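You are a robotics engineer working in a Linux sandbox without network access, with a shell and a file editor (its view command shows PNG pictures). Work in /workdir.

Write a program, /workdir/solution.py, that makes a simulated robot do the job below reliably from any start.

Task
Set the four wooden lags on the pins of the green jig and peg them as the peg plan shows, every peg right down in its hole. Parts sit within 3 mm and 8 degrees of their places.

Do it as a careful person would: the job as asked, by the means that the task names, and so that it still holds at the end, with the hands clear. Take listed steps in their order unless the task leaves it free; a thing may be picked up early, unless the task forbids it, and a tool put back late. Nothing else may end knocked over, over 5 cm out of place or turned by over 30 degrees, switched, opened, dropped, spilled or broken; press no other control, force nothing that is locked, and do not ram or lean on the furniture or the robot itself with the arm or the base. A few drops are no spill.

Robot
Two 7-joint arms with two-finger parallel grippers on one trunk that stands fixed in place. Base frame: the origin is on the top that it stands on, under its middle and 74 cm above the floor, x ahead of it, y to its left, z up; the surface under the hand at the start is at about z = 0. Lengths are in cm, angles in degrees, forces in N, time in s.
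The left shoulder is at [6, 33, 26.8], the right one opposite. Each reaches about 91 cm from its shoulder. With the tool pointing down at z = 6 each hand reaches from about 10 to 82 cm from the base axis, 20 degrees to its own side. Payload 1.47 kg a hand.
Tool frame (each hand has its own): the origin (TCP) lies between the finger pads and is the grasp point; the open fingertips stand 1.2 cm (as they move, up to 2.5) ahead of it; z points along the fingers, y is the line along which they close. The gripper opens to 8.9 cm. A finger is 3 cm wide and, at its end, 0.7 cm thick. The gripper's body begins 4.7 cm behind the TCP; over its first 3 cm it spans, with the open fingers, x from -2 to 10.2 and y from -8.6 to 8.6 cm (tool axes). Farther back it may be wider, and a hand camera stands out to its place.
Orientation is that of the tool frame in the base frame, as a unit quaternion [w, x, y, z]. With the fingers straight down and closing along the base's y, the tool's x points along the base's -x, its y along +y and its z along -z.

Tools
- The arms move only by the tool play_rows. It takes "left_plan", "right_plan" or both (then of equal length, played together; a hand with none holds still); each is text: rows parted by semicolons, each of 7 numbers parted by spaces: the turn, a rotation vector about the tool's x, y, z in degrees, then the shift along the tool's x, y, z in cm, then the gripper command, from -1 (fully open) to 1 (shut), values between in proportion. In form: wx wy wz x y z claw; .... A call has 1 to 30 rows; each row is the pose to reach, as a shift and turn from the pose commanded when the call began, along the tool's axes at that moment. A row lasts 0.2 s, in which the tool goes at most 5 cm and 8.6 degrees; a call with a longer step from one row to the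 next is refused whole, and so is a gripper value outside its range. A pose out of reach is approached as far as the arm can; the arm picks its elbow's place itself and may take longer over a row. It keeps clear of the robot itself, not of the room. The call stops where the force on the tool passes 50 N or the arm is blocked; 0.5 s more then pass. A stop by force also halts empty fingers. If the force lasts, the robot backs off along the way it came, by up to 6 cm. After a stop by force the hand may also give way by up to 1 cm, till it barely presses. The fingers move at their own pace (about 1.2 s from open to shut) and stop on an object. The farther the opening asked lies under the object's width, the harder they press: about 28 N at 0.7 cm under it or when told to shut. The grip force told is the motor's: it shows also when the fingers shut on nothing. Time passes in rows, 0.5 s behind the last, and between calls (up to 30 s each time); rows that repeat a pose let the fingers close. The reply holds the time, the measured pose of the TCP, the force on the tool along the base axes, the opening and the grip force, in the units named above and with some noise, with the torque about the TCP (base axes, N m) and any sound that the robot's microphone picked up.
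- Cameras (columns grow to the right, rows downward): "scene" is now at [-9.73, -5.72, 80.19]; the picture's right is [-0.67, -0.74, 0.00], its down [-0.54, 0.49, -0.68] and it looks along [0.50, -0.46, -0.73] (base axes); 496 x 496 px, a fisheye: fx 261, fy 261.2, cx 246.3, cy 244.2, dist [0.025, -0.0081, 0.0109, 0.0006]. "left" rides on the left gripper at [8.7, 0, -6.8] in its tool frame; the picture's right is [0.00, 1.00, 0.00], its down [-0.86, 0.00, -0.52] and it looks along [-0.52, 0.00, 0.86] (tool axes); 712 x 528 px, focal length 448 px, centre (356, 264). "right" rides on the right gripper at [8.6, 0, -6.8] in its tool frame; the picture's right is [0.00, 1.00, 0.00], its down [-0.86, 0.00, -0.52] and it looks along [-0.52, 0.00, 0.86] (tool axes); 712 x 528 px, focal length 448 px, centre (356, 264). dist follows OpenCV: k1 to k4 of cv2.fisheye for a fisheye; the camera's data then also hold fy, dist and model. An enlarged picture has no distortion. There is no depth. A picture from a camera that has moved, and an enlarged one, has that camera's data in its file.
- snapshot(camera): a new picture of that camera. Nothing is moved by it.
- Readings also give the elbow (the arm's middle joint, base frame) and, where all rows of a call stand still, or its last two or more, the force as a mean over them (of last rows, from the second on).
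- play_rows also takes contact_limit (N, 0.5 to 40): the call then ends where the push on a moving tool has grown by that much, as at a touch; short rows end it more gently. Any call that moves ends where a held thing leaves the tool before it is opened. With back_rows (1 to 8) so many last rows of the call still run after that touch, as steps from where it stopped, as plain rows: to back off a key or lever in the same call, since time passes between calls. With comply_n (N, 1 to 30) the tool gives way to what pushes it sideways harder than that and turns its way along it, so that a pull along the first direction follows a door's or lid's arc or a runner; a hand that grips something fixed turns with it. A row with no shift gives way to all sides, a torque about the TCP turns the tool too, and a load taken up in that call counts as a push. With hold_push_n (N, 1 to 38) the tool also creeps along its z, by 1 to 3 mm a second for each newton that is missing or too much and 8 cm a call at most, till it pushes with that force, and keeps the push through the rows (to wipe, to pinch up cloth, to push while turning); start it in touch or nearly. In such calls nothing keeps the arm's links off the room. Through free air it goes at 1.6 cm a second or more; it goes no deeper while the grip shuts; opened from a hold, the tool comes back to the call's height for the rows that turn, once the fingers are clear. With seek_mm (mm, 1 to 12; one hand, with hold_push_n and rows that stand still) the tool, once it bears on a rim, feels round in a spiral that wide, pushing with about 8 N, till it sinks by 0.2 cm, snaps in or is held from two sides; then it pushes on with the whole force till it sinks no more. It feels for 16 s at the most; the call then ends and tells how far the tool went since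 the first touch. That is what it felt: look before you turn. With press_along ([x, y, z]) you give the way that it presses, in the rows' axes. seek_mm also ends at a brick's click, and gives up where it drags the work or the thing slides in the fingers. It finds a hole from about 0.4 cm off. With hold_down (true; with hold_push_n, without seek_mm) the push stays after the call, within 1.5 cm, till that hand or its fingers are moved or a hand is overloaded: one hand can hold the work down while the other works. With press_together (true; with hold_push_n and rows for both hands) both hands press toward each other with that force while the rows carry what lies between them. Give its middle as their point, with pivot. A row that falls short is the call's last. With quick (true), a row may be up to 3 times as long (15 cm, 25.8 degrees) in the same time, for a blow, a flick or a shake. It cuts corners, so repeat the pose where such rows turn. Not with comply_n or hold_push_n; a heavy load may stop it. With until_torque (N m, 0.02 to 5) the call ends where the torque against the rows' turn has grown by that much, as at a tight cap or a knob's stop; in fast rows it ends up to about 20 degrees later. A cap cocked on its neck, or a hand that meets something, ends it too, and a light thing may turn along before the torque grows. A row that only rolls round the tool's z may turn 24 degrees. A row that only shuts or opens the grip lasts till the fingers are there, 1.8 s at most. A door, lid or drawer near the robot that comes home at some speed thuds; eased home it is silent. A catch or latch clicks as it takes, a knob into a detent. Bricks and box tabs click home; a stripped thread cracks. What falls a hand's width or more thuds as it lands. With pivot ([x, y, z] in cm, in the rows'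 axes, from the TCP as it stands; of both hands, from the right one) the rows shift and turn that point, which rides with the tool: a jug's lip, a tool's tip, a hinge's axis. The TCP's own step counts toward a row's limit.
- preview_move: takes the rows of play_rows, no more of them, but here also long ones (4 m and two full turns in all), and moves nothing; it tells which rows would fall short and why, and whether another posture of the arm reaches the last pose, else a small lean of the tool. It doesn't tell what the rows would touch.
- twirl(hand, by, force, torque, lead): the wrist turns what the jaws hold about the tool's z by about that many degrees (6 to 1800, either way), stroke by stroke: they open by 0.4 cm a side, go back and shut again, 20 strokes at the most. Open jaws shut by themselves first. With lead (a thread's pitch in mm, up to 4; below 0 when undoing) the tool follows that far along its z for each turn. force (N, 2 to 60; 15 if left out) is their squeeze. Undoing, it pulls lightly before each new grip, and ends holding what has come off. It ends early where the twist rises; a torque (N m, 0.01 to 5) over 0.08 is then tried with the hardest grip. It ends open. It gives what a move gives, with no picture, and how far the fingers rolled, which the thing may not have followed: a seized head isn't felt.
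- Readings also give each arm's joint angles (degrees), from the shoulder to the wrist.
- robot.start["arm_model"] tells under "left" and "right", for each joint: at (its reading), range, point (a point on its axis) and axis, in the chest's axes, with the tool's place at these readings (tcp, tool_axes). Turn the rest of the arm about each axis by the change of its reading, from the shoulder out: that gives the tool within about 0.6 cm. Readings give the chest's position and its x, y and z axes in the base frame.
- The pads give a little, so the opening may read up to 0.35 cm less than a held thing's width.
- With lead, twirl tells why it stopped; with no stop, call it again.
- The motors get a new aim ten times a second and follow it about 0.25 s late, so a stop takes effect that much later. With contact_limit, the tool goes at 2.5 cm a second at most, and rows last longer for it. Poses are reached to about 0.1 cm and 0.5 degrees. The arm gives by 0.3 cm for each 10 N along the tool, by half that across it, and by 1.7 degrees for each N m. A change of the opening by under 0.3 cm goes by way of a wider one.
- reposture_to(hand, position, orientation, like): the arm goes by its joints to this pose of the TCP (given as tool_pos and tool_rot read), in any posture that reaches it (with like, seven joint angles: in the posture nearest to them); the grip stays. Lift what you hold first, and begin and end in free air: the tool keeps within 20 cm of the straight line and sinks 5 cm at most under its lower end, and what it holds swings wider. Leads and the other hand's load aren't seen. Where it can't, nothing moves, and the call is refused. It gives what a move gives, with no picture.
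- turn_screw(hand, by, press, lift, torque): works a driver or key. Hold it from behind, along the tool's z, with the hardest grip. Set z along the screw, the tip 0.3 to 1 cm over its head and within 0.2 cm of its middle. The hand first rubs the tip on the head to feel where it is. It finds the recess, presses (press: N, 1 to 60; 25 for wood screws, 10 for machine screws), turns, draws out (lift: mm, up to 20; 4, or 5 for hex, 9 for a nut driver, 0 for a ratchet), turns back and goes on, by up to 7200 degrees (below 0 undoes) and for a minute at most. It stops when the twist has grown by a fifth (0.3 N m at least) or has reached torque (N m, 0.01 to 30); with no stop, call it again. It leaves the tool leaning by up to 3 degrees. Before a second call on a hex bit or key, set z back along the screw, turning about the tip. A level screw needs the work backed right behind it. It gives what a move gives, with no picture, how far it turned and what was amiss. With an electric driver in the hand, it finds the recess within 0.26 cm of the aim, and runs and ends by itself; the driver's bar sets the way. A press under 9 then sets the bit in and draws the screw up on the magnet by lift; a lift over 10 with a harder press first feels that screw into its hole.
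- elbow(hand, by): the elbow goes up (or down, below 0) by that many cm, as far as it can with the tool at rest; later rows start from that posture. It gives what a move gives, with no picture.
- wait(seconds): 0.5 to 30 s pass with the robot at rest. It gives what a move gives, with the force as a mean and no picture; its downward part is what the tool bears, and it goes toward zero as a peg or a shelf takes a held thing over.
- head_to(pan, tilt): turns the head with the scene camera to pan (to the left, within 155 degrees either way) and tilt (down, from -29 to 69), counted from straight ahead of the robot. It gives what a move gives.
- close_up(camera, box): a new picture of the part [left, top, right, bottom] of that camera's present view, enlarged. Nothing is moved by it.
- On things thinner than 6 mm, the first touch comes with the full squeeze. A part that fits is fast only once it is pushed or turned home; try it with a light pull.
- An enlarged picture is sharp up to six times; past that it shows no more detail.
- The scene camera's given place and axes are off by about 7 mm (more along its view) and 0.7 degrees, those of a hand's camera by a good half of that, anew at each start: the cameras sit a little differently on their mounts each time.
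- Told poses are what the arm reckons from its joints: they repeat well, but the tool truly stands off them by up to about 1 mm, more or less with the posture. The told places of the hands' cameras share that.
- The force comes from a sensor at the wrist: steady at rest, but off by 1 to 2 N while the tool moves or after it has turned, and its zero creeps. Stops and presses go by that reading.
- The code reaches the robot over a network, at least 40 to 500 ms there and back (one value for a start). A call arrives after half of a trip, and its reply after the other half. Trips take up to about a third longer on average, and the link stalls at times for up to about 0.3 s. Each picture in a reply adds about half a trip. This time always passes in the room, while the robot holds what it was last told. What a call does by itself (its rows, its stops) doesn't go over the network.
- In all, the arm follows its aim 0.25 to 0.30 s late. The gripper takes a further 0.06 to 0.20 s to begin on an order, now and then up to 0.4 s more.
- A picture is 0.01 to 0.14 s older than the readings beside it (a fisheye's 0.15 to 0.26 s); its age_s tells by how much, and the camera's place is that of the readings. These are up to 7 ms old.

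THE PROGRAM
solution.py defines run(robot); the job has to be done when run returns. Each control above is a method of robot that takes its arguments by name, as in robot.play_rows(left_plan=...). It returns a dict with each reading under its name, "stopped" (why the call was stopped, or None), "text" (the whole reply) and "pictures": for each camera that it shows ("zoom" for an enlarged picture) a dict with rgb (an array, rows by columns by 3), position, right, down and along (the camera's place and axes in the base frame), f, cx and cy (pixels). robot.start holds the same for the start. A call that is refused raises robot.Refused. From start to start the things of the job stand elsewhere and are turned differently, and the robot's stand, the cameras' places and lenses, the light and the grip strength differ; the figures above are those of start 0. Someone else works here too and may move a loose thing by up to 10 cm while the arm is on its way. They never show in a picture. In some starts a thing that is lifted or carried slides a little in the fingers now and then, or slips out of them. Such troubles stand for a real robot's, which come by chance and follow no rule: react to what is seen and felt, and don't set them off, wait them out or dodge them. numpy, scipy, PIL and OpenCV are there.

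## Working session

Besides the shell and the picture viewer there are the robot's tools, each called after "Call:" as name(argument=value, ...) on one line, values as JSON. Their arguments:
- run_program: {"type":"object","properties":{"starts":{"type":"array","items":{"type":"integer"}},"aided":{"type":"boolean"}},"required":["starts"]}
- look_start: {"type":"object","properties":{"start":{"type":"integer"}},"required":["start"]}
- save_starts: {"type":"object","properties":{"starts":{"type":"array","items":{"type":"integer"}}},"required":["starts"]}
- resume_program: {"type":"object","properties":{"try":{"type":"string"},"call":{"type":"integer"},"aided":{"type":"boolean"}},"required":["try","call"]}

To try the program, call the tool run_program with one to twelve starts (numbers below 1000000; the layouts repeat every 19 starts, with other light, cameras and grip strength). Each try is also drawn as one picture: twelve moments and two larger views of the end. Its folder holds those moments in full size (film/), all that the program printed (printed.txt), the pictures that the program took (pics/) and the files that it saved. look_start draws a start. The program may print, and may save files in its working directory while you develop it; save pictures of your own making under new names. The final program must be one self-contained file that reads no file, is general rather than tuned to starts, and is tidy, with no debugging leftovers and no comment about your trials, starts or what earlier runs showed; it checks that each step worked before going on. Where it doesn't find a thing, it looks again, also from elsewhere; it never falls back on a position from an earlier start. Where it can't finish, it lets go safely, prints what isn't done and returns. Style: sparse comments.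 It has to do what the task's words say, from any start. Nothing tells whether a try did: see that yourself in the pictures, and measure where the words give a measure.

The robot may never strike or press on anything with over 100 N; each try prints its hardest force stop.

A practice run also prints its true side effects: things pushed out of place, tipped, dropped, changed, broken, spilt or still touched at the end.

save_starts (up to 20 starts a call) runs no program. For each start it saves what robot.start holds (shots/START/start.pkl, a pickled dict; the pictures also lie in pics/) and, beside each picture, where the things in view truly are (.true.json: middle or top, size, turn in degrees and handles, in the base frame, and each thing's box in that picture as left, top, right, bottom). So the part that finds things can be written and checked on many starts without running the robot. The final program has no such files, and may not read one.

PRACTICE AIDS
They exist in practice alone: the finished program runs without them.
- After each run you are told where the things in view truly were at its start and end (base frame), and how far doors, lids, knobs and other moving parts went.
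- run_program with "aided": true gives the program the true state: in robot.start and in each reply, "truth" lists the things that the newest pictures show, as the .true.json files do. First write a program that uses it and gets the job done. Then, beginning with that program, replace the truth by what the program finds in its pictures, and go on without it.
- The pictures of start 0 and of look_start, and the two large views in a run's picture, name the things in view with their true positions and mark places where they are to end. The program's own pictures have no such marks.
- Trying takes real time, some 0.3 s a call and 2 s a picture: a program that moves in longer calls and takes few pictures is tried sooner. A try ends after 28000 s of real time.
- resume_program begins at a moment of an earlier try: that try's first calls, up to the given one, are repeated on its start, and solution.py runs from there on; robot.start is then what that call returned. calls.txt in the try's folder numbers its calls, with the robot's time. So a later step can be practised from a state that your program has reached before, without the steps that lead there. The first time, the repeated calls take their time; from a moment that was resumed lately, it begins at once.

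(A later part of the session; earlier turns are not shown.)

```bash
cd /workdir && ls runs | tail -15; ls runs/034_start1002; tail -40 runs/034_start1002/notes.txt | cut -c1-220
```

```text
033_start165
033_start166
033_start167
033_start168
033_start169
034_start1000
034_start1001
034_start1002
034_start1003
034_start1004
034_start1005
034_start1006
034_start1007
034_start1008
034_start1009
calls.txt
film
film.png
log.pkl
notes.txt
pics
printed.txt
solution.py
[973s c540 p180] examine [ 11.62 -49.18   2.4 ]
[980s c546 p183] peg 0.08 0.04 0.16654754 0.01 [ 12.88 -49.8    3.17] 154.03
[980s c546 p183] gap -4.20 -0.02 [ 18.8  -41.19   2.3 ]
[980s c546 p183] gap 0.00 0.00 [ 23.   -41.19   2.3 ]
[980s c546 p183] gap 4.20 0.00 [ 27.2  -41.18   2.3 ]
[988s c549 p184] examine [ 21.38 -48.56   2.4 ]
[995s c555 p187] peg 0.06 0.02 0.1267342 0.00 [ 18.93 -47.84   1.79] 120.13
[995s c555 p187] gap -4.20 -0.08 [ 18.79 -24.79   2.3 ]
[995s c555 p187] gap 0.00 -0.10 [ 22.99 -24.79   2.3 ]
[995s c555 p187] gap 4.20 -0.08 [ 27.19 -24.88   2.3 ]
[995s c555 p187] examine [ 31.08 -42.7    3.2 ]
[1008s c561 p190] peg 0.06 0.02 0.045853477 0.00 [ 31.45 -42.8    2.11] 94.98
[1008s c561 p190] gap -4.20 -0.06 [ 18.79 -24.79   2.3 ]
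[1008s c561 p190] gap 0.00 -0.01 [ 22.99 -34.29   2.3 ]
[1008s c561 p190] gap 4.20 -0.02 [ 27.19 -24.78   2.3 ]
[1017s c565 p192] examine [ 58.23 -35.88   0.6 ]
[1025s c567 p193] examine [ 33.4  -34.49   0.8 ]
[1035s c574 p196] peg 0.07 0.02 0.09185753 0.00 [ 33.35 -34.11   1.53] 56.90
[1035s c574 p196] gap -4.20 -0.01 [ 18.79 -34.29   2.3 ]
[1035s c574 p196] gap 0.00 -0.05 [ 22.99 -24.79   2.3 ]
[1035s c574 p196] gap 4.20 -0.04 [ 27.19 -24.78   2.3 ]
[1035s c574 p196] examine [ 31.13 -23.83   2.2 ]
[1049s c581 p199] peg 0.07 0.04 0.07154719 0.00 [ 30.07 -23.59   4.1 ] 39.54
[1049s c581 p199] gap -4.20 -0.05 [ 18.79 -28.39   2.3 ]
[1049s c581 p199] gap 0.00 -0.04 [ 22.99 -27.79   2.3 ]
[1049s c581 p199] gap 4.20 -0.01 [ 27.19 -28.78   2.3 ]
[1065s c590 p203] examine [ 33.41 -24.35   1.  ]
[1075s c597 p206] peg 0.09 0.03 0.17565708 0.01 [ 33.34 -25.11   1.53] 63.49
[1075s c597 p206] gap -4.20 0.00 [ 18.8  -41.19   2.3 ]
[1075s c597 p206] gap 0.00 -0.05 [ 22.99 -25.09   2.3 ]
[1075s c597 p206] gap 4.20 -0.01 [ 27.19 -31.28   2.3 ]
[1084s c601 p208] examine [0.05 0.03 0.6 ]
[1088s c604 p209] examine [ 14.83 -23.08   2.8 ]
[1103s c610 p212] peg 0.06 0.03 0.07567236 0.00 [ 14.71 -22.98   3.14] 122.62
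[1103s c610 p212] gap -4.20 -0.01 [ 18.79 -37.29   2.3 ]
[1103s c610 p212] gap 0.00 -0.02 [ 22.99 -38.49   2.3 ]
[1103s c610 p212] gap 4.20 -0.04 [ 27.2  -40.18   2.3 ]
[1117s c614 p214] examine [ 65.74 -16.95   0.6 ]
[1117s c614 p214] STOCK 1 rack 0 undone 1
[1117s c614 p214] END cpu 237.67
```

View /workdir/runs/034_start1002/film.png

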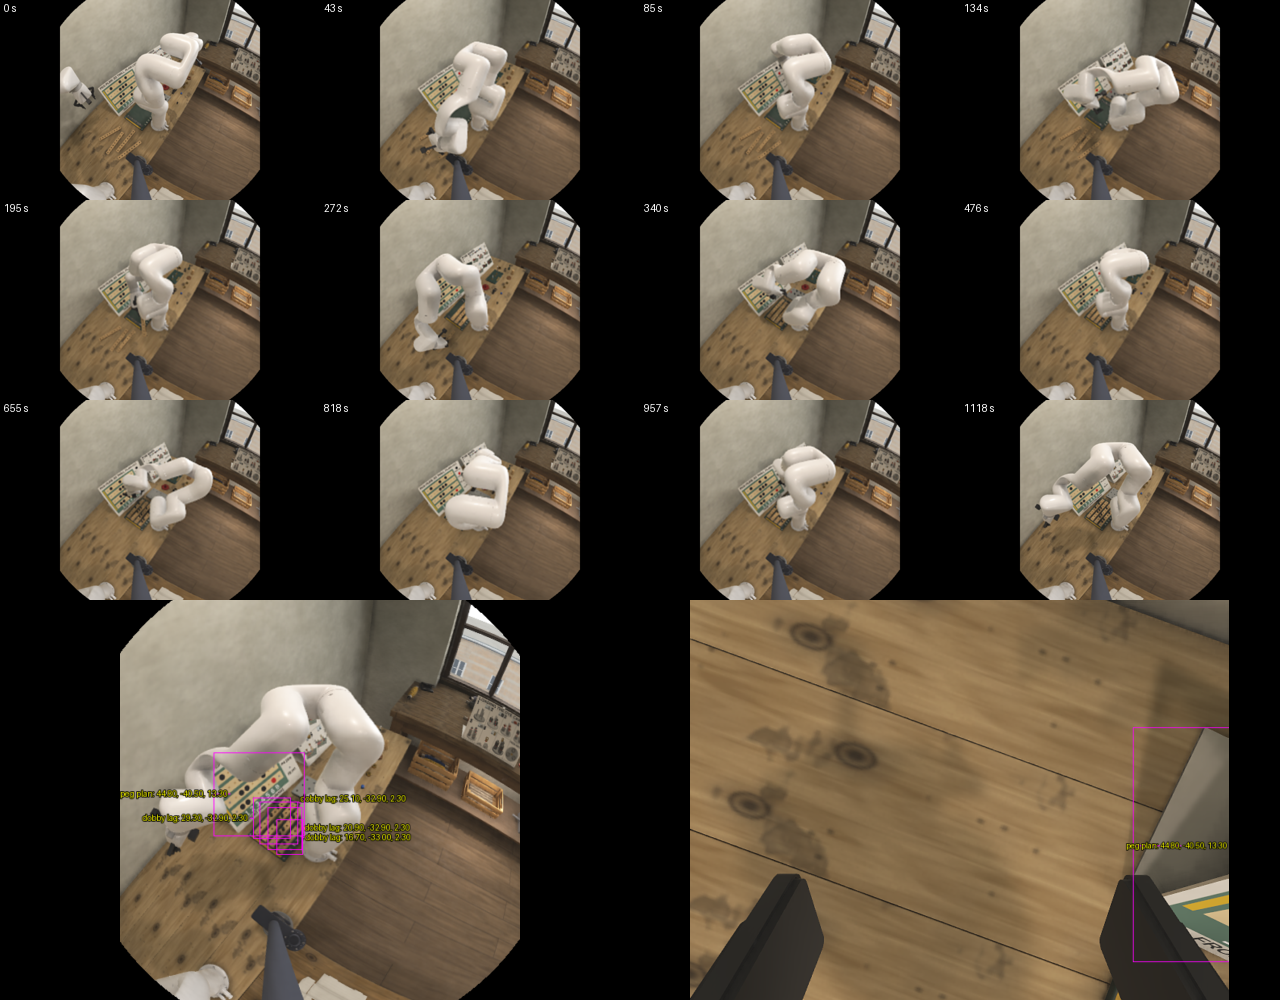

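```bash
cd /workdir && grep -n -E "INJECT|SETBACK|STOCK|MOVE" runs/034_start1002/notes.txt | cut -c1-200; ls runs/034_start1002/film; cat dev/L.py; cat /tmp/t4.py
```

```text
28:[93s c48 p20] STOCK 0 l[18.  -6.5  0.7]t0 l[23.7  0.3  0.7]t0 l[11.2 -3.   0.7]t0 l[32.6 -2.5  0.7]t0 b[  2.8 -57.6   1.6]t0 rack 12 undone 17
29:[93s c48 p20] MOVE lag [23.67  0.26  0.7 ] -> 0 [ 16.69 -32.99   2.3 ] cost 7.77 grip 5.40 [-7.46  0.    1.66] [ 53. -25.  13. 165. -13.  78. 160.]
33:[124s c59 p22] INJECT lag [22.81  2.92 12.25]
34:[127s c61 p22] SETBACK the part slipped out of the fingers
58:[160s c78 p30] STOCK 0 l[17.9 -6.5  0.7]t0 l[11.2 -3.   0.7]t0 l[32.5 -2.6  0.7]t0 l[22.6 -3.8  0.7]t0 b[  2.8 -57.6   1.6]t0 rack 12 undone 17
59:[160s c78 p30] MOVE lag [11.17 -3.01  0.7 ] -> 0 [ 16.69 -32.99   2.3 ] cost 8.48 grip 5.40 [-7.46  0.    1.66] [ -53.  -25.  -13.  165.   13.   78. -160.]
73:[206s c99 p35] MOVE lag [22.63 -3.75  0.7 ] -> 1 [ 20.89 -32.99   2.3 ] cost 4.45 grip 1.25 [-1.35  0.    1.56] [ 51. -19.   1. 167. -29.  77. 160.]
87:[237s c117 p40] MOVE lag [32.53 -2.58  0.7 ] -> 2 [ 25.09 -32.98   2.3 ] cost 2.16 grip 0.50 [-0.61  0.    1.71] [ 35. -31.  -1. 170. -32.  66. 144.]
101:[261s c134 p45] MOVE lag [17.94 -6.53  0.7 ] -> 3 [ 29.29 -32.98   2.3 ] cost 1.32 grip 0.00 [-0.1  0.   1.7] [ 21. -30.  -1. 168. -30.  54. 130.]
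115:[286s c151 p50] MOVE black peg [  2.78 -57.63   1.64] -> (0, 0) [ 16.67 -26.08   3.35] cost 1.89 grip 0 [-0.71  0.    1.21] [  4. -32.  40. 163.  11.  77. 158.]
121:[309s c165 p53] MOVE black peg [ 25.   -50.45   2.15] -> (0, 4) [ 16.67 -35.28   3.35] cost 3.52 grip 0 [-0.71  0.    1.21] [-15. -34.  23. 168.   2.  77. 160.]
124:[322s c173 p54] INJECT peg [ 22.78 -43.05  10.68]
125:[325s c175 p54] SETBACK the part slipped out of the fingers
148:[348s c191 p61] STOCK 0 b[ 23.6 -43.2   3.6]t90 rack 11 undone 12
149:[348s c191 p61] MOVE black peg [ 23.57 -43.2    3.65] -> None [ 22.58 -12.39   0.65] cost 9.25 grip 9.00 [-1.97  0.   -1.  ] [ 49. -25.   1. 167.   1.  38.  20.]
152:[368s c199 p62] INJECT peg [ 25.59 -45.38   9.6 ]
153:[370s c201 p62] SETBACK the part slipped out of the fingers
176:[397s c218 p69] STOCK 0 b[ 34.6 -40.8   0.6]t90 rack 11 undone 12
177:[397s c218 p69] MOVE black peg [ 20.97 -50.49   2.15] -> (0, 4) [ 16.66 -35.3    3.35] cost 3.37 grip 1 [-1.06  0.    1.16] [-47. -23.  38. 160.   9.  81. 168.]
183:[424s c232 p72] MOVE black peg [ 16.98 -50.49   2.15] -> (0, 1) [ 16.65 -28.4    3.35] cost 2.84 grip 0 [-0.71  0.    1.21] [ 51. -35.   4. 171. -13.  77. 160.]
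189:[445s c246 p75] MOVE red peg [ 28.96 -54.49   2.15] -> (0, 6) [ 16.66 -39.9    3.35] cost 1.87 grip 0 [-0.71  0.    1.21] [-24. -30.  14. 166.  -6.  75. 160.]
195:[466s c260 p78] MOVE black peg [ 12.98 -50.49   2.15] -> (1, 2) [ 20.89 -30.72   3.35] cost 0.86 grip 0 [-0.71  0.    1.21] [ 38. -29.  -0. 166. -19.  74. 158.]
201:[487s c274 p81] MOVE black peg [ 24.95 -54.49   2.15] -> (1, 1) [ 20.88 -28.42   3.35] cost 1.16 grip 0 [-0.71  0.    1.21] [ 48. -32.   2. 169. -21.  72. 152.]
207:[508s c288 p84] MOVE black peg [ 20.97 -54.49   2.15] -> (1, 5) [ 20.91 -37.62   3.35] cost 0.74 grip 0 [-0.71  0.    1.21] [ 11. -30.   3. 167. -19.  72. 154.]
213:[529s c302 p87] MOVE black peg [ 16.98 -54.49   2.15] -> (2, 3) [ 25.08 -33.     3.35] cost 0.73 grip 0 [-0.71  0.    1.21] [ 22. -20.   2. 160. -20.  70. 156.]
219:[550s c316 p90] MOVE black peg [ 12.98 -54.49   2.15] -> (2, 2) [ 25.08 -30.7    3.35] cost 1.00 grip 0 [-0.71  0.    1.21] [ 38. -29.   1. 167. -29.  68. 146.]
225:[573s c330 p93] MOVE black peg [ 24.96 -58.48   2.15] -> (2, 4) [ 25.09 -35.3    3.35] cost 0.99 grip 0 [-0.71  0.    1.21] [ 25. -30.   1. 169. -30.  67. 144.]
231:[593s c344 p96] MOVE black peg [ 20.97 -58.48   2.15] -> (3, 3) [ 29.31 -33.01   3.35] cost 0.86 grip 0 [-0.71  0.    1.21] [ 26. -18.   0. 160. -31.  65. 146.]
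237:[615s c358 p99] MOVE black peg [ 16.98 -58.48   2.15] -> (3, 5) [ 29.31 -37.61   3.35] cost 0.83 grip 0 [-0.71  0.    1.21] [ 13. -14.  -0. 156. -28.  67. 150.]
265:[664s c389 p109] STOCK 0 b[ 34.3 -40.7   0.6]t90 rack 0 undone 1
338:[844s c478 p150] STOCK 0 b[ 34.4 -40.8   0.6]t90 rack 0 undone 1
437:[1117s c614 p214] STOCK 1 rack 0 undone 1
00_0s.png
01_43s.png
02_85s.png
03_134s.png
04_195s.png
05_272s.png
06_340s.png
07_476s.png
08_655s.png
09_818s.png
10_957s.png
11_1118s.png
import sys, glob, pickle, types
sys.path.insert(0,'/workdir/dev')
from lib import *
import lib
from PIL import Image
np.set_printoptions(precision=3, suppress=True, linewidth=190)
class FakeEye: pass
def load_run(d, corr=True):
    if not d.startswith('/'): d='/workdir/runs/'+d
    L=pickle.load(open(d+'/log.pkl','rb'))
    rob=types.SimpleNamespace(start=L['start'])
    arm=Arm(rob); eye=Eye(rob,arm)
    files=sorted(f for f in glob.glob(d+'/pics/*.png') if not f.split('/')[-1].startswith('000_'))
    files.sort(key=lambda f:int(f.split('/')[-1].split('_')[0]))
    last=L['start']
    for e in L['log']:
        if 'right_tool_pos' in e.get('out',{}): last=e['out']
        e['last']=last
    es=[e for e in L['log'] if 'shot' in e]
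    if corr and es: eye.correction=es[-1]['correction']
    class Pics:
        def __len__(s): return len(es)
        def __getitem__(s,k):
            e=es[k-1]; shot=dict(e['shot']); shot['rgb']=np.array(Image.open(files[k-1]).convert('RGB'))
            p=Picture(eye,shot,e['last']); p.truth=e['out'].get('truth'); return p
    return types.SimpleNamespace(P=Pics(),arm=arm,eye=eye,log=L['log'],start=L['start'],files=files,n=len(es))
def load_old(run,names):
    import u
    s=pickle.load(open(f"/workdir/shots/{run.split('start')[1]}/start.pkl",'rb')); rob=types.SimpleNamespace(start=s)
    eye=Eye(rob,Arm(rob)); out=[]
    for n in names.split():
        p=u.load(f'/workdir/runs/{run}/{n}.pkl'); out.append(Picture(eye,p,p['last']))
    return eye,out
def save(ims,cols=2,sc=1.0,f='/workdir/v/a.png'):
    ims=[np.clip(i,0,255).astype(np.uint8) for i in ims]
    ims=[np.dstack([i]*3) if i.ndim==2 else i for i in ims]
    h=max(i.shape[0] for i in ims); w=max(i.shape[1] for i in ims)
    ims=[np.pad(i,((0,h-i.shape[0]),(0,w-i.shape[1]),(0,0))) for i in ims]
    while len(ims)%cols: ims.append(ims[0]*0)
    M=np.vstack([np.hstack(ims[i:i+cols]) for i in range(0,len(ims),cols)])
    if sc!=1: M=cv2.resize(M,None,fx=sc,fy=sc,interpolation=cv2.INTER_AREA if sc<1 else cv2.INTER_CUBIC)
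    Image.fromarray(M).save(f)
def dots(im,uv,col=(255,0,255),r=1):
    for x,y in np.asarray(uv).reshape(-1,2):
        if abs(x)<5000 and abs(y)<5000: cv2.circle(im,(int(round(x*16)),int(round(y*16))),int(r*16),col,-1,cv2.LINE_AA,4)
    return im
def u8(p): return np.ascontiguousarray(p.rgb.astype(np.uint8))
import sys; sys.path.insert(0,'dev')
from L import *
R=load_run(sys.argv[1])
save([u8(R.P[int(k)]) for k in sys.argv[2:]],2,float(0.9))
```

```bash
cd /workdir && sed -n 153,176p runs/034_start1002/notes.txt | cut -c1-160; python3 /tmp/t4.py 034_start1002 66 67 68 69
```

```text
[370s c201 p62] SETBACK the part slipped out of the fingers
[378s c207 p64] seat 0 0.90 0.04 0.17
[378s c207 p64] seat 1 0.97 0.04 0.20
[378s c207 p64] seat 2 0.97 0.03 0.22
[378s c207 p64] seat 3 0.98 0.03 0.25
[378s c207 p64] socket (0, 0) 0.84 0.91 [ 0.   -0.   -0.02]
[378s c207 p64] gap -4.20 -0.01 [ 18.79 -34.79   2.3 ]
[378s c207 p64] gap 0.00 -0.01 [ 23.   -39.49   2.3 ]
[378s c207 p64] gap 4.20 -0.01 [ 27.19 -32.48   2.3 ]
[384s c211 p66] rack 1.00
[384s c211 p66] socket in the rack 0.96 1.00 [-0.    0.   -0.12]
[384s c211 p66] socket in the rack 0.98 1.00 [-0.02  0.   -0.04]
[384s c211 p66] socket in the rack 0.98 1.00 [-0.01  0.01 -0.09]
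[384s c211 p66] socket in the rack 0.98 1.00 [-0.   -0.   -0.04]
[384s c211 p66] socket in the rack 0.97 1.00 [-0.    0.01 -0.08]
[384s c211 p66] socket in the rack 0.99 1.00 [-0.    0.01 -0.08]
[384s c211 p66] socket in the rack 0.98 1.00 [ 0.01  0.   -0.04]
[384s c211 p66] socket in the rack 0.99 1.00 [ 0.01  0.01 -0.05]
[384s c211 p66] socket in the rack 0.99 1.00 [ 0.01  0.01 -0.07]
[384s c211 p66] socket in the rack 0.99 1.00 [ 0.01  0.   -0.05]
[384s c211 p66] socket in the rack 0.99 1.00 [ 0.01  0.01 -0.07]
[384s c211 p66] examine [ 34.06 -39.85   0.6 ]
[397s c218 p69] peg 0.29 0.11 0.97259516 0.11 [ 34.57 -40.75   0.78] 85.76
[397s c218 p69] STOCK 0 b[ 34.6 -40.8   0.6]t90 rack 11 undone 12
```

View /workdir/v/a.png

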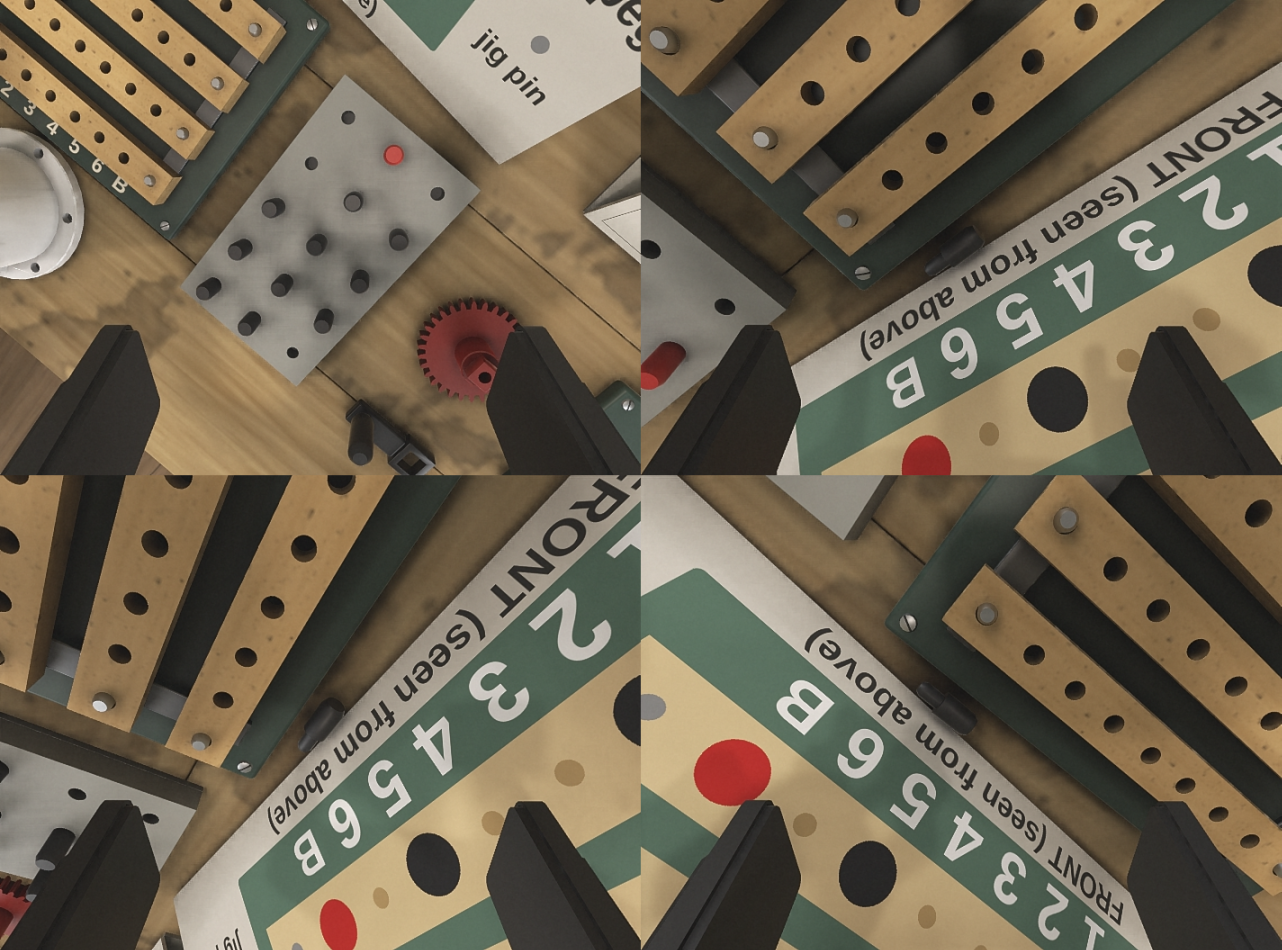

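```bash
cd /workdir && cat dev/src/a_geo.py dev/src/e_parts.py
```

```text
"""Set the four lags on the jig's pins and peg them as the plan shows.

Lengths are in cm and angles in degrees; a pose is a 4 x 4 matrix. The frame of a lag or a peg lies
in the middle of its top face, z up and, for a lag, x along it. The jig's frame lies on the bench
under its middle, x from the front row to the back, y toward its yellow stripe.
"""
import contextlib
import copy
import functools
import itertools
from collections import namedtuple
from dataclasses import dataclass

import cv2
import numpy as np
from numpy.linalg import inv, norm
from scipy import ndimage
from scipy.optimize import least_squares
from scipy.sparse.csgraph import dijkstra
from scipy.spatial import cKDTree
from scipy.spatial.transform import Rotation

LAG_HALF, LAG_HEIGHT = (10.6, 1.3), 1.4
HOLES = np.array([-9.4, -6.9, -4.6, -2.3, 0, 2.3, 4.6, 6.9, 9.4])
HOLE_RADIUS = 0.405
JIG_HALF, PLATE_TOP, PIN_TOP, SEAT_TOP = (9.9, 12.42), 1.13, 3.37, 3.0
ROWS, GAPS, PINS = np.array([-6.3, -2.1, 2.1, 6.3]), np.array([-4.2, 0, 4.2]), HOLES[[0, -1]]
RAIL_HALF, RAIL_TOP = (8.13, 0.745), 1.6
STRIPE_AT, STRIPE_HALF = 11.71, (7.82, 0.51)
RACK_HALF, RACK_TOP = (10.0, 6.0), 1.8
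PEG_RADIUS, HEAD, SHANK = 0.65, 2.0, 1.3
BENCH_EDGE, CARD_TOP = -3.0, 26.5
PANEL_HALF, PLAN_ROWS, PLAN_COLUMNS = (11.78, 16.05), np.linspace(-6.67, 8.8, 4), np.linspace(8.83, -9.67, 7)

FULL_OPENING = 8.88
TRAVEL_FLOOR = 5.6
BODY_MARGIN = 2.0
UP = np.array([0.0, 0.0, 1.0])


class Setback(Exception):
    """A step did not work; the job goes on after a fresh look."""


class NoWay(Setback):
    """The arm cannot get to a place."""


# Geometry

def turn(axis, angle):
    """Rotation matrices about a coordinate axis."""
    c, s = np.cos(np.radians(angle)), np.sin(np.radians(angle))
    i, j = (axis + 1) % 3, (axis + 2) % 3
    R = np.zeros(np.shape(angle) + (3, 3))
    R[..., axis, axis], R[..., i, i], R[..., j, j], R[..., j, i], R[..., i, j] = 1, c, c, s, -s
    return R


def pose(at=(0, 0, 0), axes=np.eye(3)):
    T = np.eye(4)
    T[:3, :3], T[:3, 3] = axes, at
    return T


def level(x=0, y=0, z=0, yaw=0):
    return pose((x, y, z), turn(2, yaw))


def twist(v):
    return pose(v[:3], Rotation.from_rotvec(v[3:6], degrees=True).as_matrix())


def untwist(T):
    return np.r_[T[:3, 3], Rotation.from_matrix(T[:3, :3]).as_rotvec(degrees=True)]


def place(T, points):
    return np.asarray(points, float) @ T[:3, :3].T + T[:3, 3]


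def yaw_of(T):
    return np.degrees(np.arctan2(T[1, 0], T[0, 0]))


def tilt_of(T):
    return np.degrees(np.arccos(np.clip(T[2, 2], -1, 1)))


def levelled(T, z):
    return level(T[0, 3], T[1, 3], z, yaw_of(T))


def raised(T, height):
    return pose(UP * height) @ T


def shifted(T, shifts):
    frames = np.tile(T, (len(shifts), 1, 1))
    frames[:, :3, 3] += shifts
    return frames


def backed(tools, height):
    """Tool poses drawn upward along the faces of their fingers."""
    way = UP - tools[..., 2:3, 1] * tools[..., :3, 1]
    tools = tools.copy()
    tools[..., :3, 3] += height * way / np.maximum(way[..., 2:], 0.4)
    return tools


def rolled(T, angle):
    return T @ pose(axes=turn(0, angle))


def distance(a, b):
    return norm(a[:2, 3] - b[:2, 3])


def wrap(angle):
    return (angle + 180) % 360 - 180


def unit(v):
    return v / (norm(v, axis=-1, keepdims=True) + 1e-9)


def direction(bearing, slant):
    return (turn(2, bearing) @ turn(1, slant))[:, 2]


def circle(count):
    return turn(2, (np.arange(count) + 0.5) * 360 / count)[:, :, 0]


def grid(xs, ys, zs):
    return np.array(list(itertools.product(xs, ys, zs)), float)


def squares(reach, step):
    ticks = np.arange(-reach, reach + step / 2, step)
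    return grid(ticks, ticks, [0])


def outside(side, over):
    return np.where((side > 0) & (over > 0), np.hypot(side, over), np.maximum(side, over))


class Block(namedtuple('Block', 'frame half radius depth')):
    """A box with rounded corners that reaches down from its frame."""

    def beside(self, points):
        d = abs((points[..., :3] - self.frame[:3, 3]) @ self.frame[:3, :2]) - self.half
        return outside(d[..., 0], d[..., 1]) - self.radius

    def gap(self, points):
        height = (points[..., :3] - self.frame[:3, 3]) @ self.frame[:3, 2]
        return outside(self.beside(points), np.maximum(height, -height - self.depth))


def stump(frame, half, radius, top):
    return Block(levelled(frame, top), half, radius, top + 50)


class Wedge(namedtuple('Wedge', 'block face')):
    """What lies of a block behind a sloping face."""

    def gap(self, points):
        return np.maximum(self.block.gap(points), place(inv(self.face), points[..., :3])[..., 2])


class Footprints(namedtuple('Footprints', 'tree top')):
    """Things of unknown shape, given by points of the bench that they cover."""

    def gap(self, points):
        return outside(self.tree.query(points[..., :2], distance_upper_bound=6)[0] - 0.4, points[..., 2] - self.top)


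def ball_gap(a, b):
    """Least gap between two sets of balls, given as rows of x, y, z and radius."""
    a, b = a[..., :, None, :], b[..., None, :, :]
    return (norm(a[..., :3] - b[..., :3], axis=-1) - a[..., 3] - b[..., 3]).min((-1, -2))


def block_gap(balls, blocks):
    gaps = [(block.gap(balls) - balls[..., 3]).min(-1) for block in blocks]
    return np.min(gaps + [np.full(balls.shape[:-2], 99.0)], axis=0)


def carry(frames, balls):
    """Balls moved by one pose or by a stack of poses."""
    balls = np.asarray(balls, float)
    centres = balls[:, :3] @ np.swapaxes(frames[..., :3, :3], -1, -2) + frames[..., None, :3, 3]
    return np.concatenate([centres, np.broadcast_to(balls[:, 3:], centres.shape[:-1] + (1,))], -1)


def balls_at(points, radius=0.0):
    return np.c_[points, np.full(len(points), radius)]


def lowest(balls):
    return (balls[..., 2] - balls[..., 3]).min(-1)


# The things of the job: how they look, and how the parts are held

LIGHT, DARK, COOL, GREY, DIM = (1, 0, 0), (-1, 0, 0), (-1, 0, 1.15), (1, -1.7, 0.7), (0, -1, 0)
JIG_RIM = ([Shape(slab(STRIPE_HALF, [PLATE_TOP], y=STRIPE_AT), LIGHT, 80),
            Shape(slab(JIG_HALF, [0.05, PLATE_TOP - 0.05]), COOL, 120)]
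           + [Shape(disc(0.36, z, x, y), LIGHT, 14) for x, y, z in slab((9.07, 11.57), [1.3])])
JIG = (JIG_RIM + [Shape(slab(RAIL_HALF, [PLATE_TOP, RAIL_TOP], y=y), GREY, 40) for y in PINS]
       + [Shape(disc(0.283, z, x, y), LIGHT, 12) for x, y, z in grid(ROWS, PINS, [PIN_TOP])])
LAG_HOLES = [Shape(disc(HOLE_RADIUS, 0, x), DARK, 16) for x in HOLES]
LAG_FACE = [Shape(slab(LAG_HALF, [0]), LIGHT, 100)] + LAG_HOLES
TO_EDGE = pose((0, LAG_HALF[1], -LAG_HEIGHT / 2), turn(0, -90))
LAG_EDGE = ([Shape(slab((LAG_HALF[0], LAG_HEIGHT / 2), [0]), LIGHT, 100)]
            + [Shape(place(inv(TO_EDGE), hole.corners) * [1, -side, 1], DARK, 12, (0, side, 0))
               for hole in LAG_HOLES for side in (1, -1)])
RACK = [Shape(slab(RACK_HALF, [0, RACK_TOP]), COOL, 100)]
RACK_HOLES = grid(np.linspace(-8, 8, 5), [-4, 0, 4], [RACK_TOP])
PEG_HEAD = [Shape(np.vstack([disc(0.53, 0), disc(PEG_RADIUS, -0.35), disc(PEG_RADIUS, -HEAD)]), DIM, 40)]
GLINTING_HEAD = [PEG_HEAD[0]._replace(colour=(0, -2, 2))]
WHOLE_PEG = PEG_HEAD + [Shape(np.vstack([disc(0.38, -HEAD), disc(0.38, -3), disc(0.27, -HEAD - SHANK)]), DIM, 20)]
PEG_PROFILE = (0.27, [0, HEAD + SHANK]), (0.53, [0]), (PEG_RADIUS, np.linspace(0.35, HEAD, 7)), (0.38, [2.4, 2.7, 3])
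PEG_SKIN = np.vstack([disc(radius, -depth)[::2] for radius, depths in PEG_PROFILE for depth in depths])
PLAN = ([Shape(slab(PANEL_HALF, [0]), DARK, 120), Shape(slab((10, 0.47), [0], 1, 15.2), LIGHT, 30)]
        + [Shape(slab((1.93, 14.5), [0], x, -0.45), LIGHT, 50) for x in PLAN_ROWS])

FINGER_EDGES = np.vstack([grid(np.linspace(-1.25, 1.25, 13), [0, 0.8], [2.5]),
                          grid([-1.5, 1.5], [0, 0.8], np.arange(2.25, -2, -0.22)),
                          grid([-1.5, 1.5], [1.6], np.arange(0.3, -2, -0.4))])
ENDS = [level(), level(yaw=180)]
LYING = pose(PEG_RADIUS * UP, turn(1, 90))
IN_RACK = 'in the rack'


class Grip(namedtuple('Grip', 'cost hold width opening release short slack', defaults=[0, 0])):
    """The tool's pose in a part's frame, and the fingers' openings on the part, before and after.

    The part is let go by short above its seat, and the width found may be off by slack.
    """


class Kind(namedtuple('Kind', 'name half radius depth model balls turns rests grips')):
    """A sort of part: its size and looks, the turns that leave it the same, how it rests and how it is held."""


@dataclass(eq=False)
class Part:
    """A lag or a peg where it is, or where it might go. Its place is a row, a hole, IN_RACK or None."""
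    kind: Kind
    frame: np.ndarray
    place: object = None
    cost: float = 0.0

    @property
    def is_lag(self):
        return self.kind.name == 'lag'

    @property
    def block(self):
        return Block(self.frame, self.kind.half, self.kind.radius, self.kind.depth)

    @property
    def middle(self):
        return place(self.frame, -self.kind.depth / 2 * UP)

    @property
    def top(self):
        return carry(self.frame, self.kind.balls)[:, 2:].sum(1).max()


def pinch(x, z, lean):
    """A tool pose in a part's frame, given by the place of the fingers' lower corner."""
    axes = turn(0, 180) @ turn(1, lean)
    return pose([x, 0, z] - axes @ [-1.5, 0, 2.5], axes)


def skim(hold):
    """A hold on a peg that lies with its x down, sunk till the fingertips just clear the ground."""
    return level(PEG_RADIUS - 0.12 - place(hold, finger_points(0, 1))[:, 0].max()) @ hold


def lag_kind(width, depth, model, rolls):
    half = LAG_HALF[0], width / 2
    balls = balls_at(grid(np.linspace(-half[0], half[0], 15), [-half[1], half[1]], [0, -depth]))
    rests = [raised(rest, -lowest(carry(rest, balls))) for rest in (rolled(level(), roll) for roll in rolls)]
    grips = [Grip(0.7 * abs(x) + abs(lean - 25) / 20 + 4 * (lean < 0) + 3 * (1.3 - play),
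                  pinch(x - 0.4, -0.6 if lean < 0 else -1.2, lean), width, width + play, width + 0.7)
             for x in (0, -2, 2, -3.5, 3.5, -4.5, -5.5, 5.5, -6.5, -7.5, 7.5, -9, 9)
             for lean in (25, 35, 42, 12, 0, 50, -12) for play in (1.3, 0.6)]
    return Kind('lag', half, 0, depth, model, balls, ENDS, rests, sorted(grips, key=lambda grip: grip.cost))


def peg_kind(name):
    """A peg is held upright, by the head's very end to be stood up, or anyhow to be laid elsewhere."""
    across = 2 * PEG_RADIUS, 2.5, 1.75
    grips = [Grip(cost, pinch(-0.5, z, lean), *across) for cost, z, lean in
             ((0, -1.7, 35), (1, -1.7, 42), (2, -1.7, 22), (3, -1.8, 50), (4, -1.2, 35), (5, -1.2, 15))]
    grips += [Grip(6, skim(pinch(0, -2.55, lean)), *across, short=0.6) for lean in (52, 45, 60)]
    lengthwise = pose(-(HEAD + SHANK) / 2 * UP, turn(1, -90) @ turn(2, -90))
    for flip in ENDS:
        grips += [Grip(9 + abs(lean - 90) / 30, skim(pinch(0, z, lean) @ flip), *across)
                  for z, lean in ((-2.5, 90), (-3, 68), (-1.9, 112), (-3, 45), (-2.05, 135))]
        grips += [Grip(11 + lean / 30, skim(lengthwise @ end @ pinch(x, 0, lean) @ flip), HEAD + SHANK, 4.3, 3.9)
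                  for x, lean in ((-1.5, 0), (-0.55, 0), (-0.4, 20), (-0.3, 35), (0, 45)) for end in ENDS]
    balls = np.array([(0, 0, -0.65, 0.65), (0, 0, -1.5, 0.65), (0, 0, -2.4, 0.38), (0, 0, -2.95, 0.35)])
    return Kind(name, (0, 0), PEG_RADIUS, HEAD + SHANK, PEG_HEAD, balls, [level(yaw=yaw) for yaw in range(0, 360, 10)],
                [LYING, level(z=HEAD + SHANK)], sorted(grips, key=lambda grip: grip.cost))


def pinch_doubt(skins):
    """How unsure it is that the pads hold a body fast, for each set of its surface points in the tool frame."""
    x, y, z = np.moveaxis(skins, -1, 0)
    beyond = np.max([abs(x) - 1.5, z - 2.5, (abs(x) + z - 3.75) / 2 ** 0.5], axis=0)
    slope = 0.4 * np.maximum(beyond + 0.2, 0) + 0.1 * norm((skins - skins.mean(1, keepdims=True))[..., ::2], axis=2)
    contacts = np.arange(len(skins)), np.argmax([y - slope, -y - slope], axis=2)
    askew = np.maximum(0.9 - unit(np.subtract(*skins[contacts]))[:, 1], 0)
    covered = (beyond < -0.1).mean(1)
    return np.where(covered > 0.1, 3 * (beyond[contacts] + 0.1).clip(0).sum(0) + 8 * askew + 4 * (1 - covered), np.inf)


def makeshift_grip(peg, axes, blocks):
    """The best grip on a peg with the tool turned a given way, however the peg lies; None if there is no room."""
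    tool = pose(peg.middle, axes)
    skin = place(inv(tool) @ peg.frame, PEG_SKIN)
    width = np.ptp(skin[:, 1])
    opening = round(width + 0.9, 1)
    fingers = balls_at(np.vstack([(FINGER_EDGES + [0, opening / 2, 0]) * [1, side, 1] for side in (1, -1)]))
    shifts = grid(np.arange(-2.4, 2.5, 0.12), [width / 2 - skin[:, 1].max()], np.arange(1.6, 3.5, 0.12))
    for points in (fingers[fingers[:, 2] > 1][::5], fingers):
        room = block_gap(carry(shifted(tool, -shifts @ axes.T), points), blocks)
        shifts, room = shifts[room > 0.08], room[room > 0.08]
    costs = 13 + 8 * np.maximum(0.22 - room, 0) + pinch_doubt(skin + shifts[:, None])
    if np.isinf(costs.min(initial=np.inf)):
        return None
    hold = inv(peg.frame) @ tool @ pose(-shifts[costs.argmin()])
    return Grip(costs.min(), hold, 2.1, opening, max(opening, 4), slack=1.2)


LAG = lag_kind(2 * LAG_HALF[1], LAG_HEIGHT, LAG_FACE, [0])
LAG_ON_EDGE = lag_kind(LAG_HEIGHT, 2 * LAG_HALF[1], LAG_EDGE, [42])
BLACK_PEG, RED_PEG = peg_kind('black peg'), peg_kind('red peg')
```

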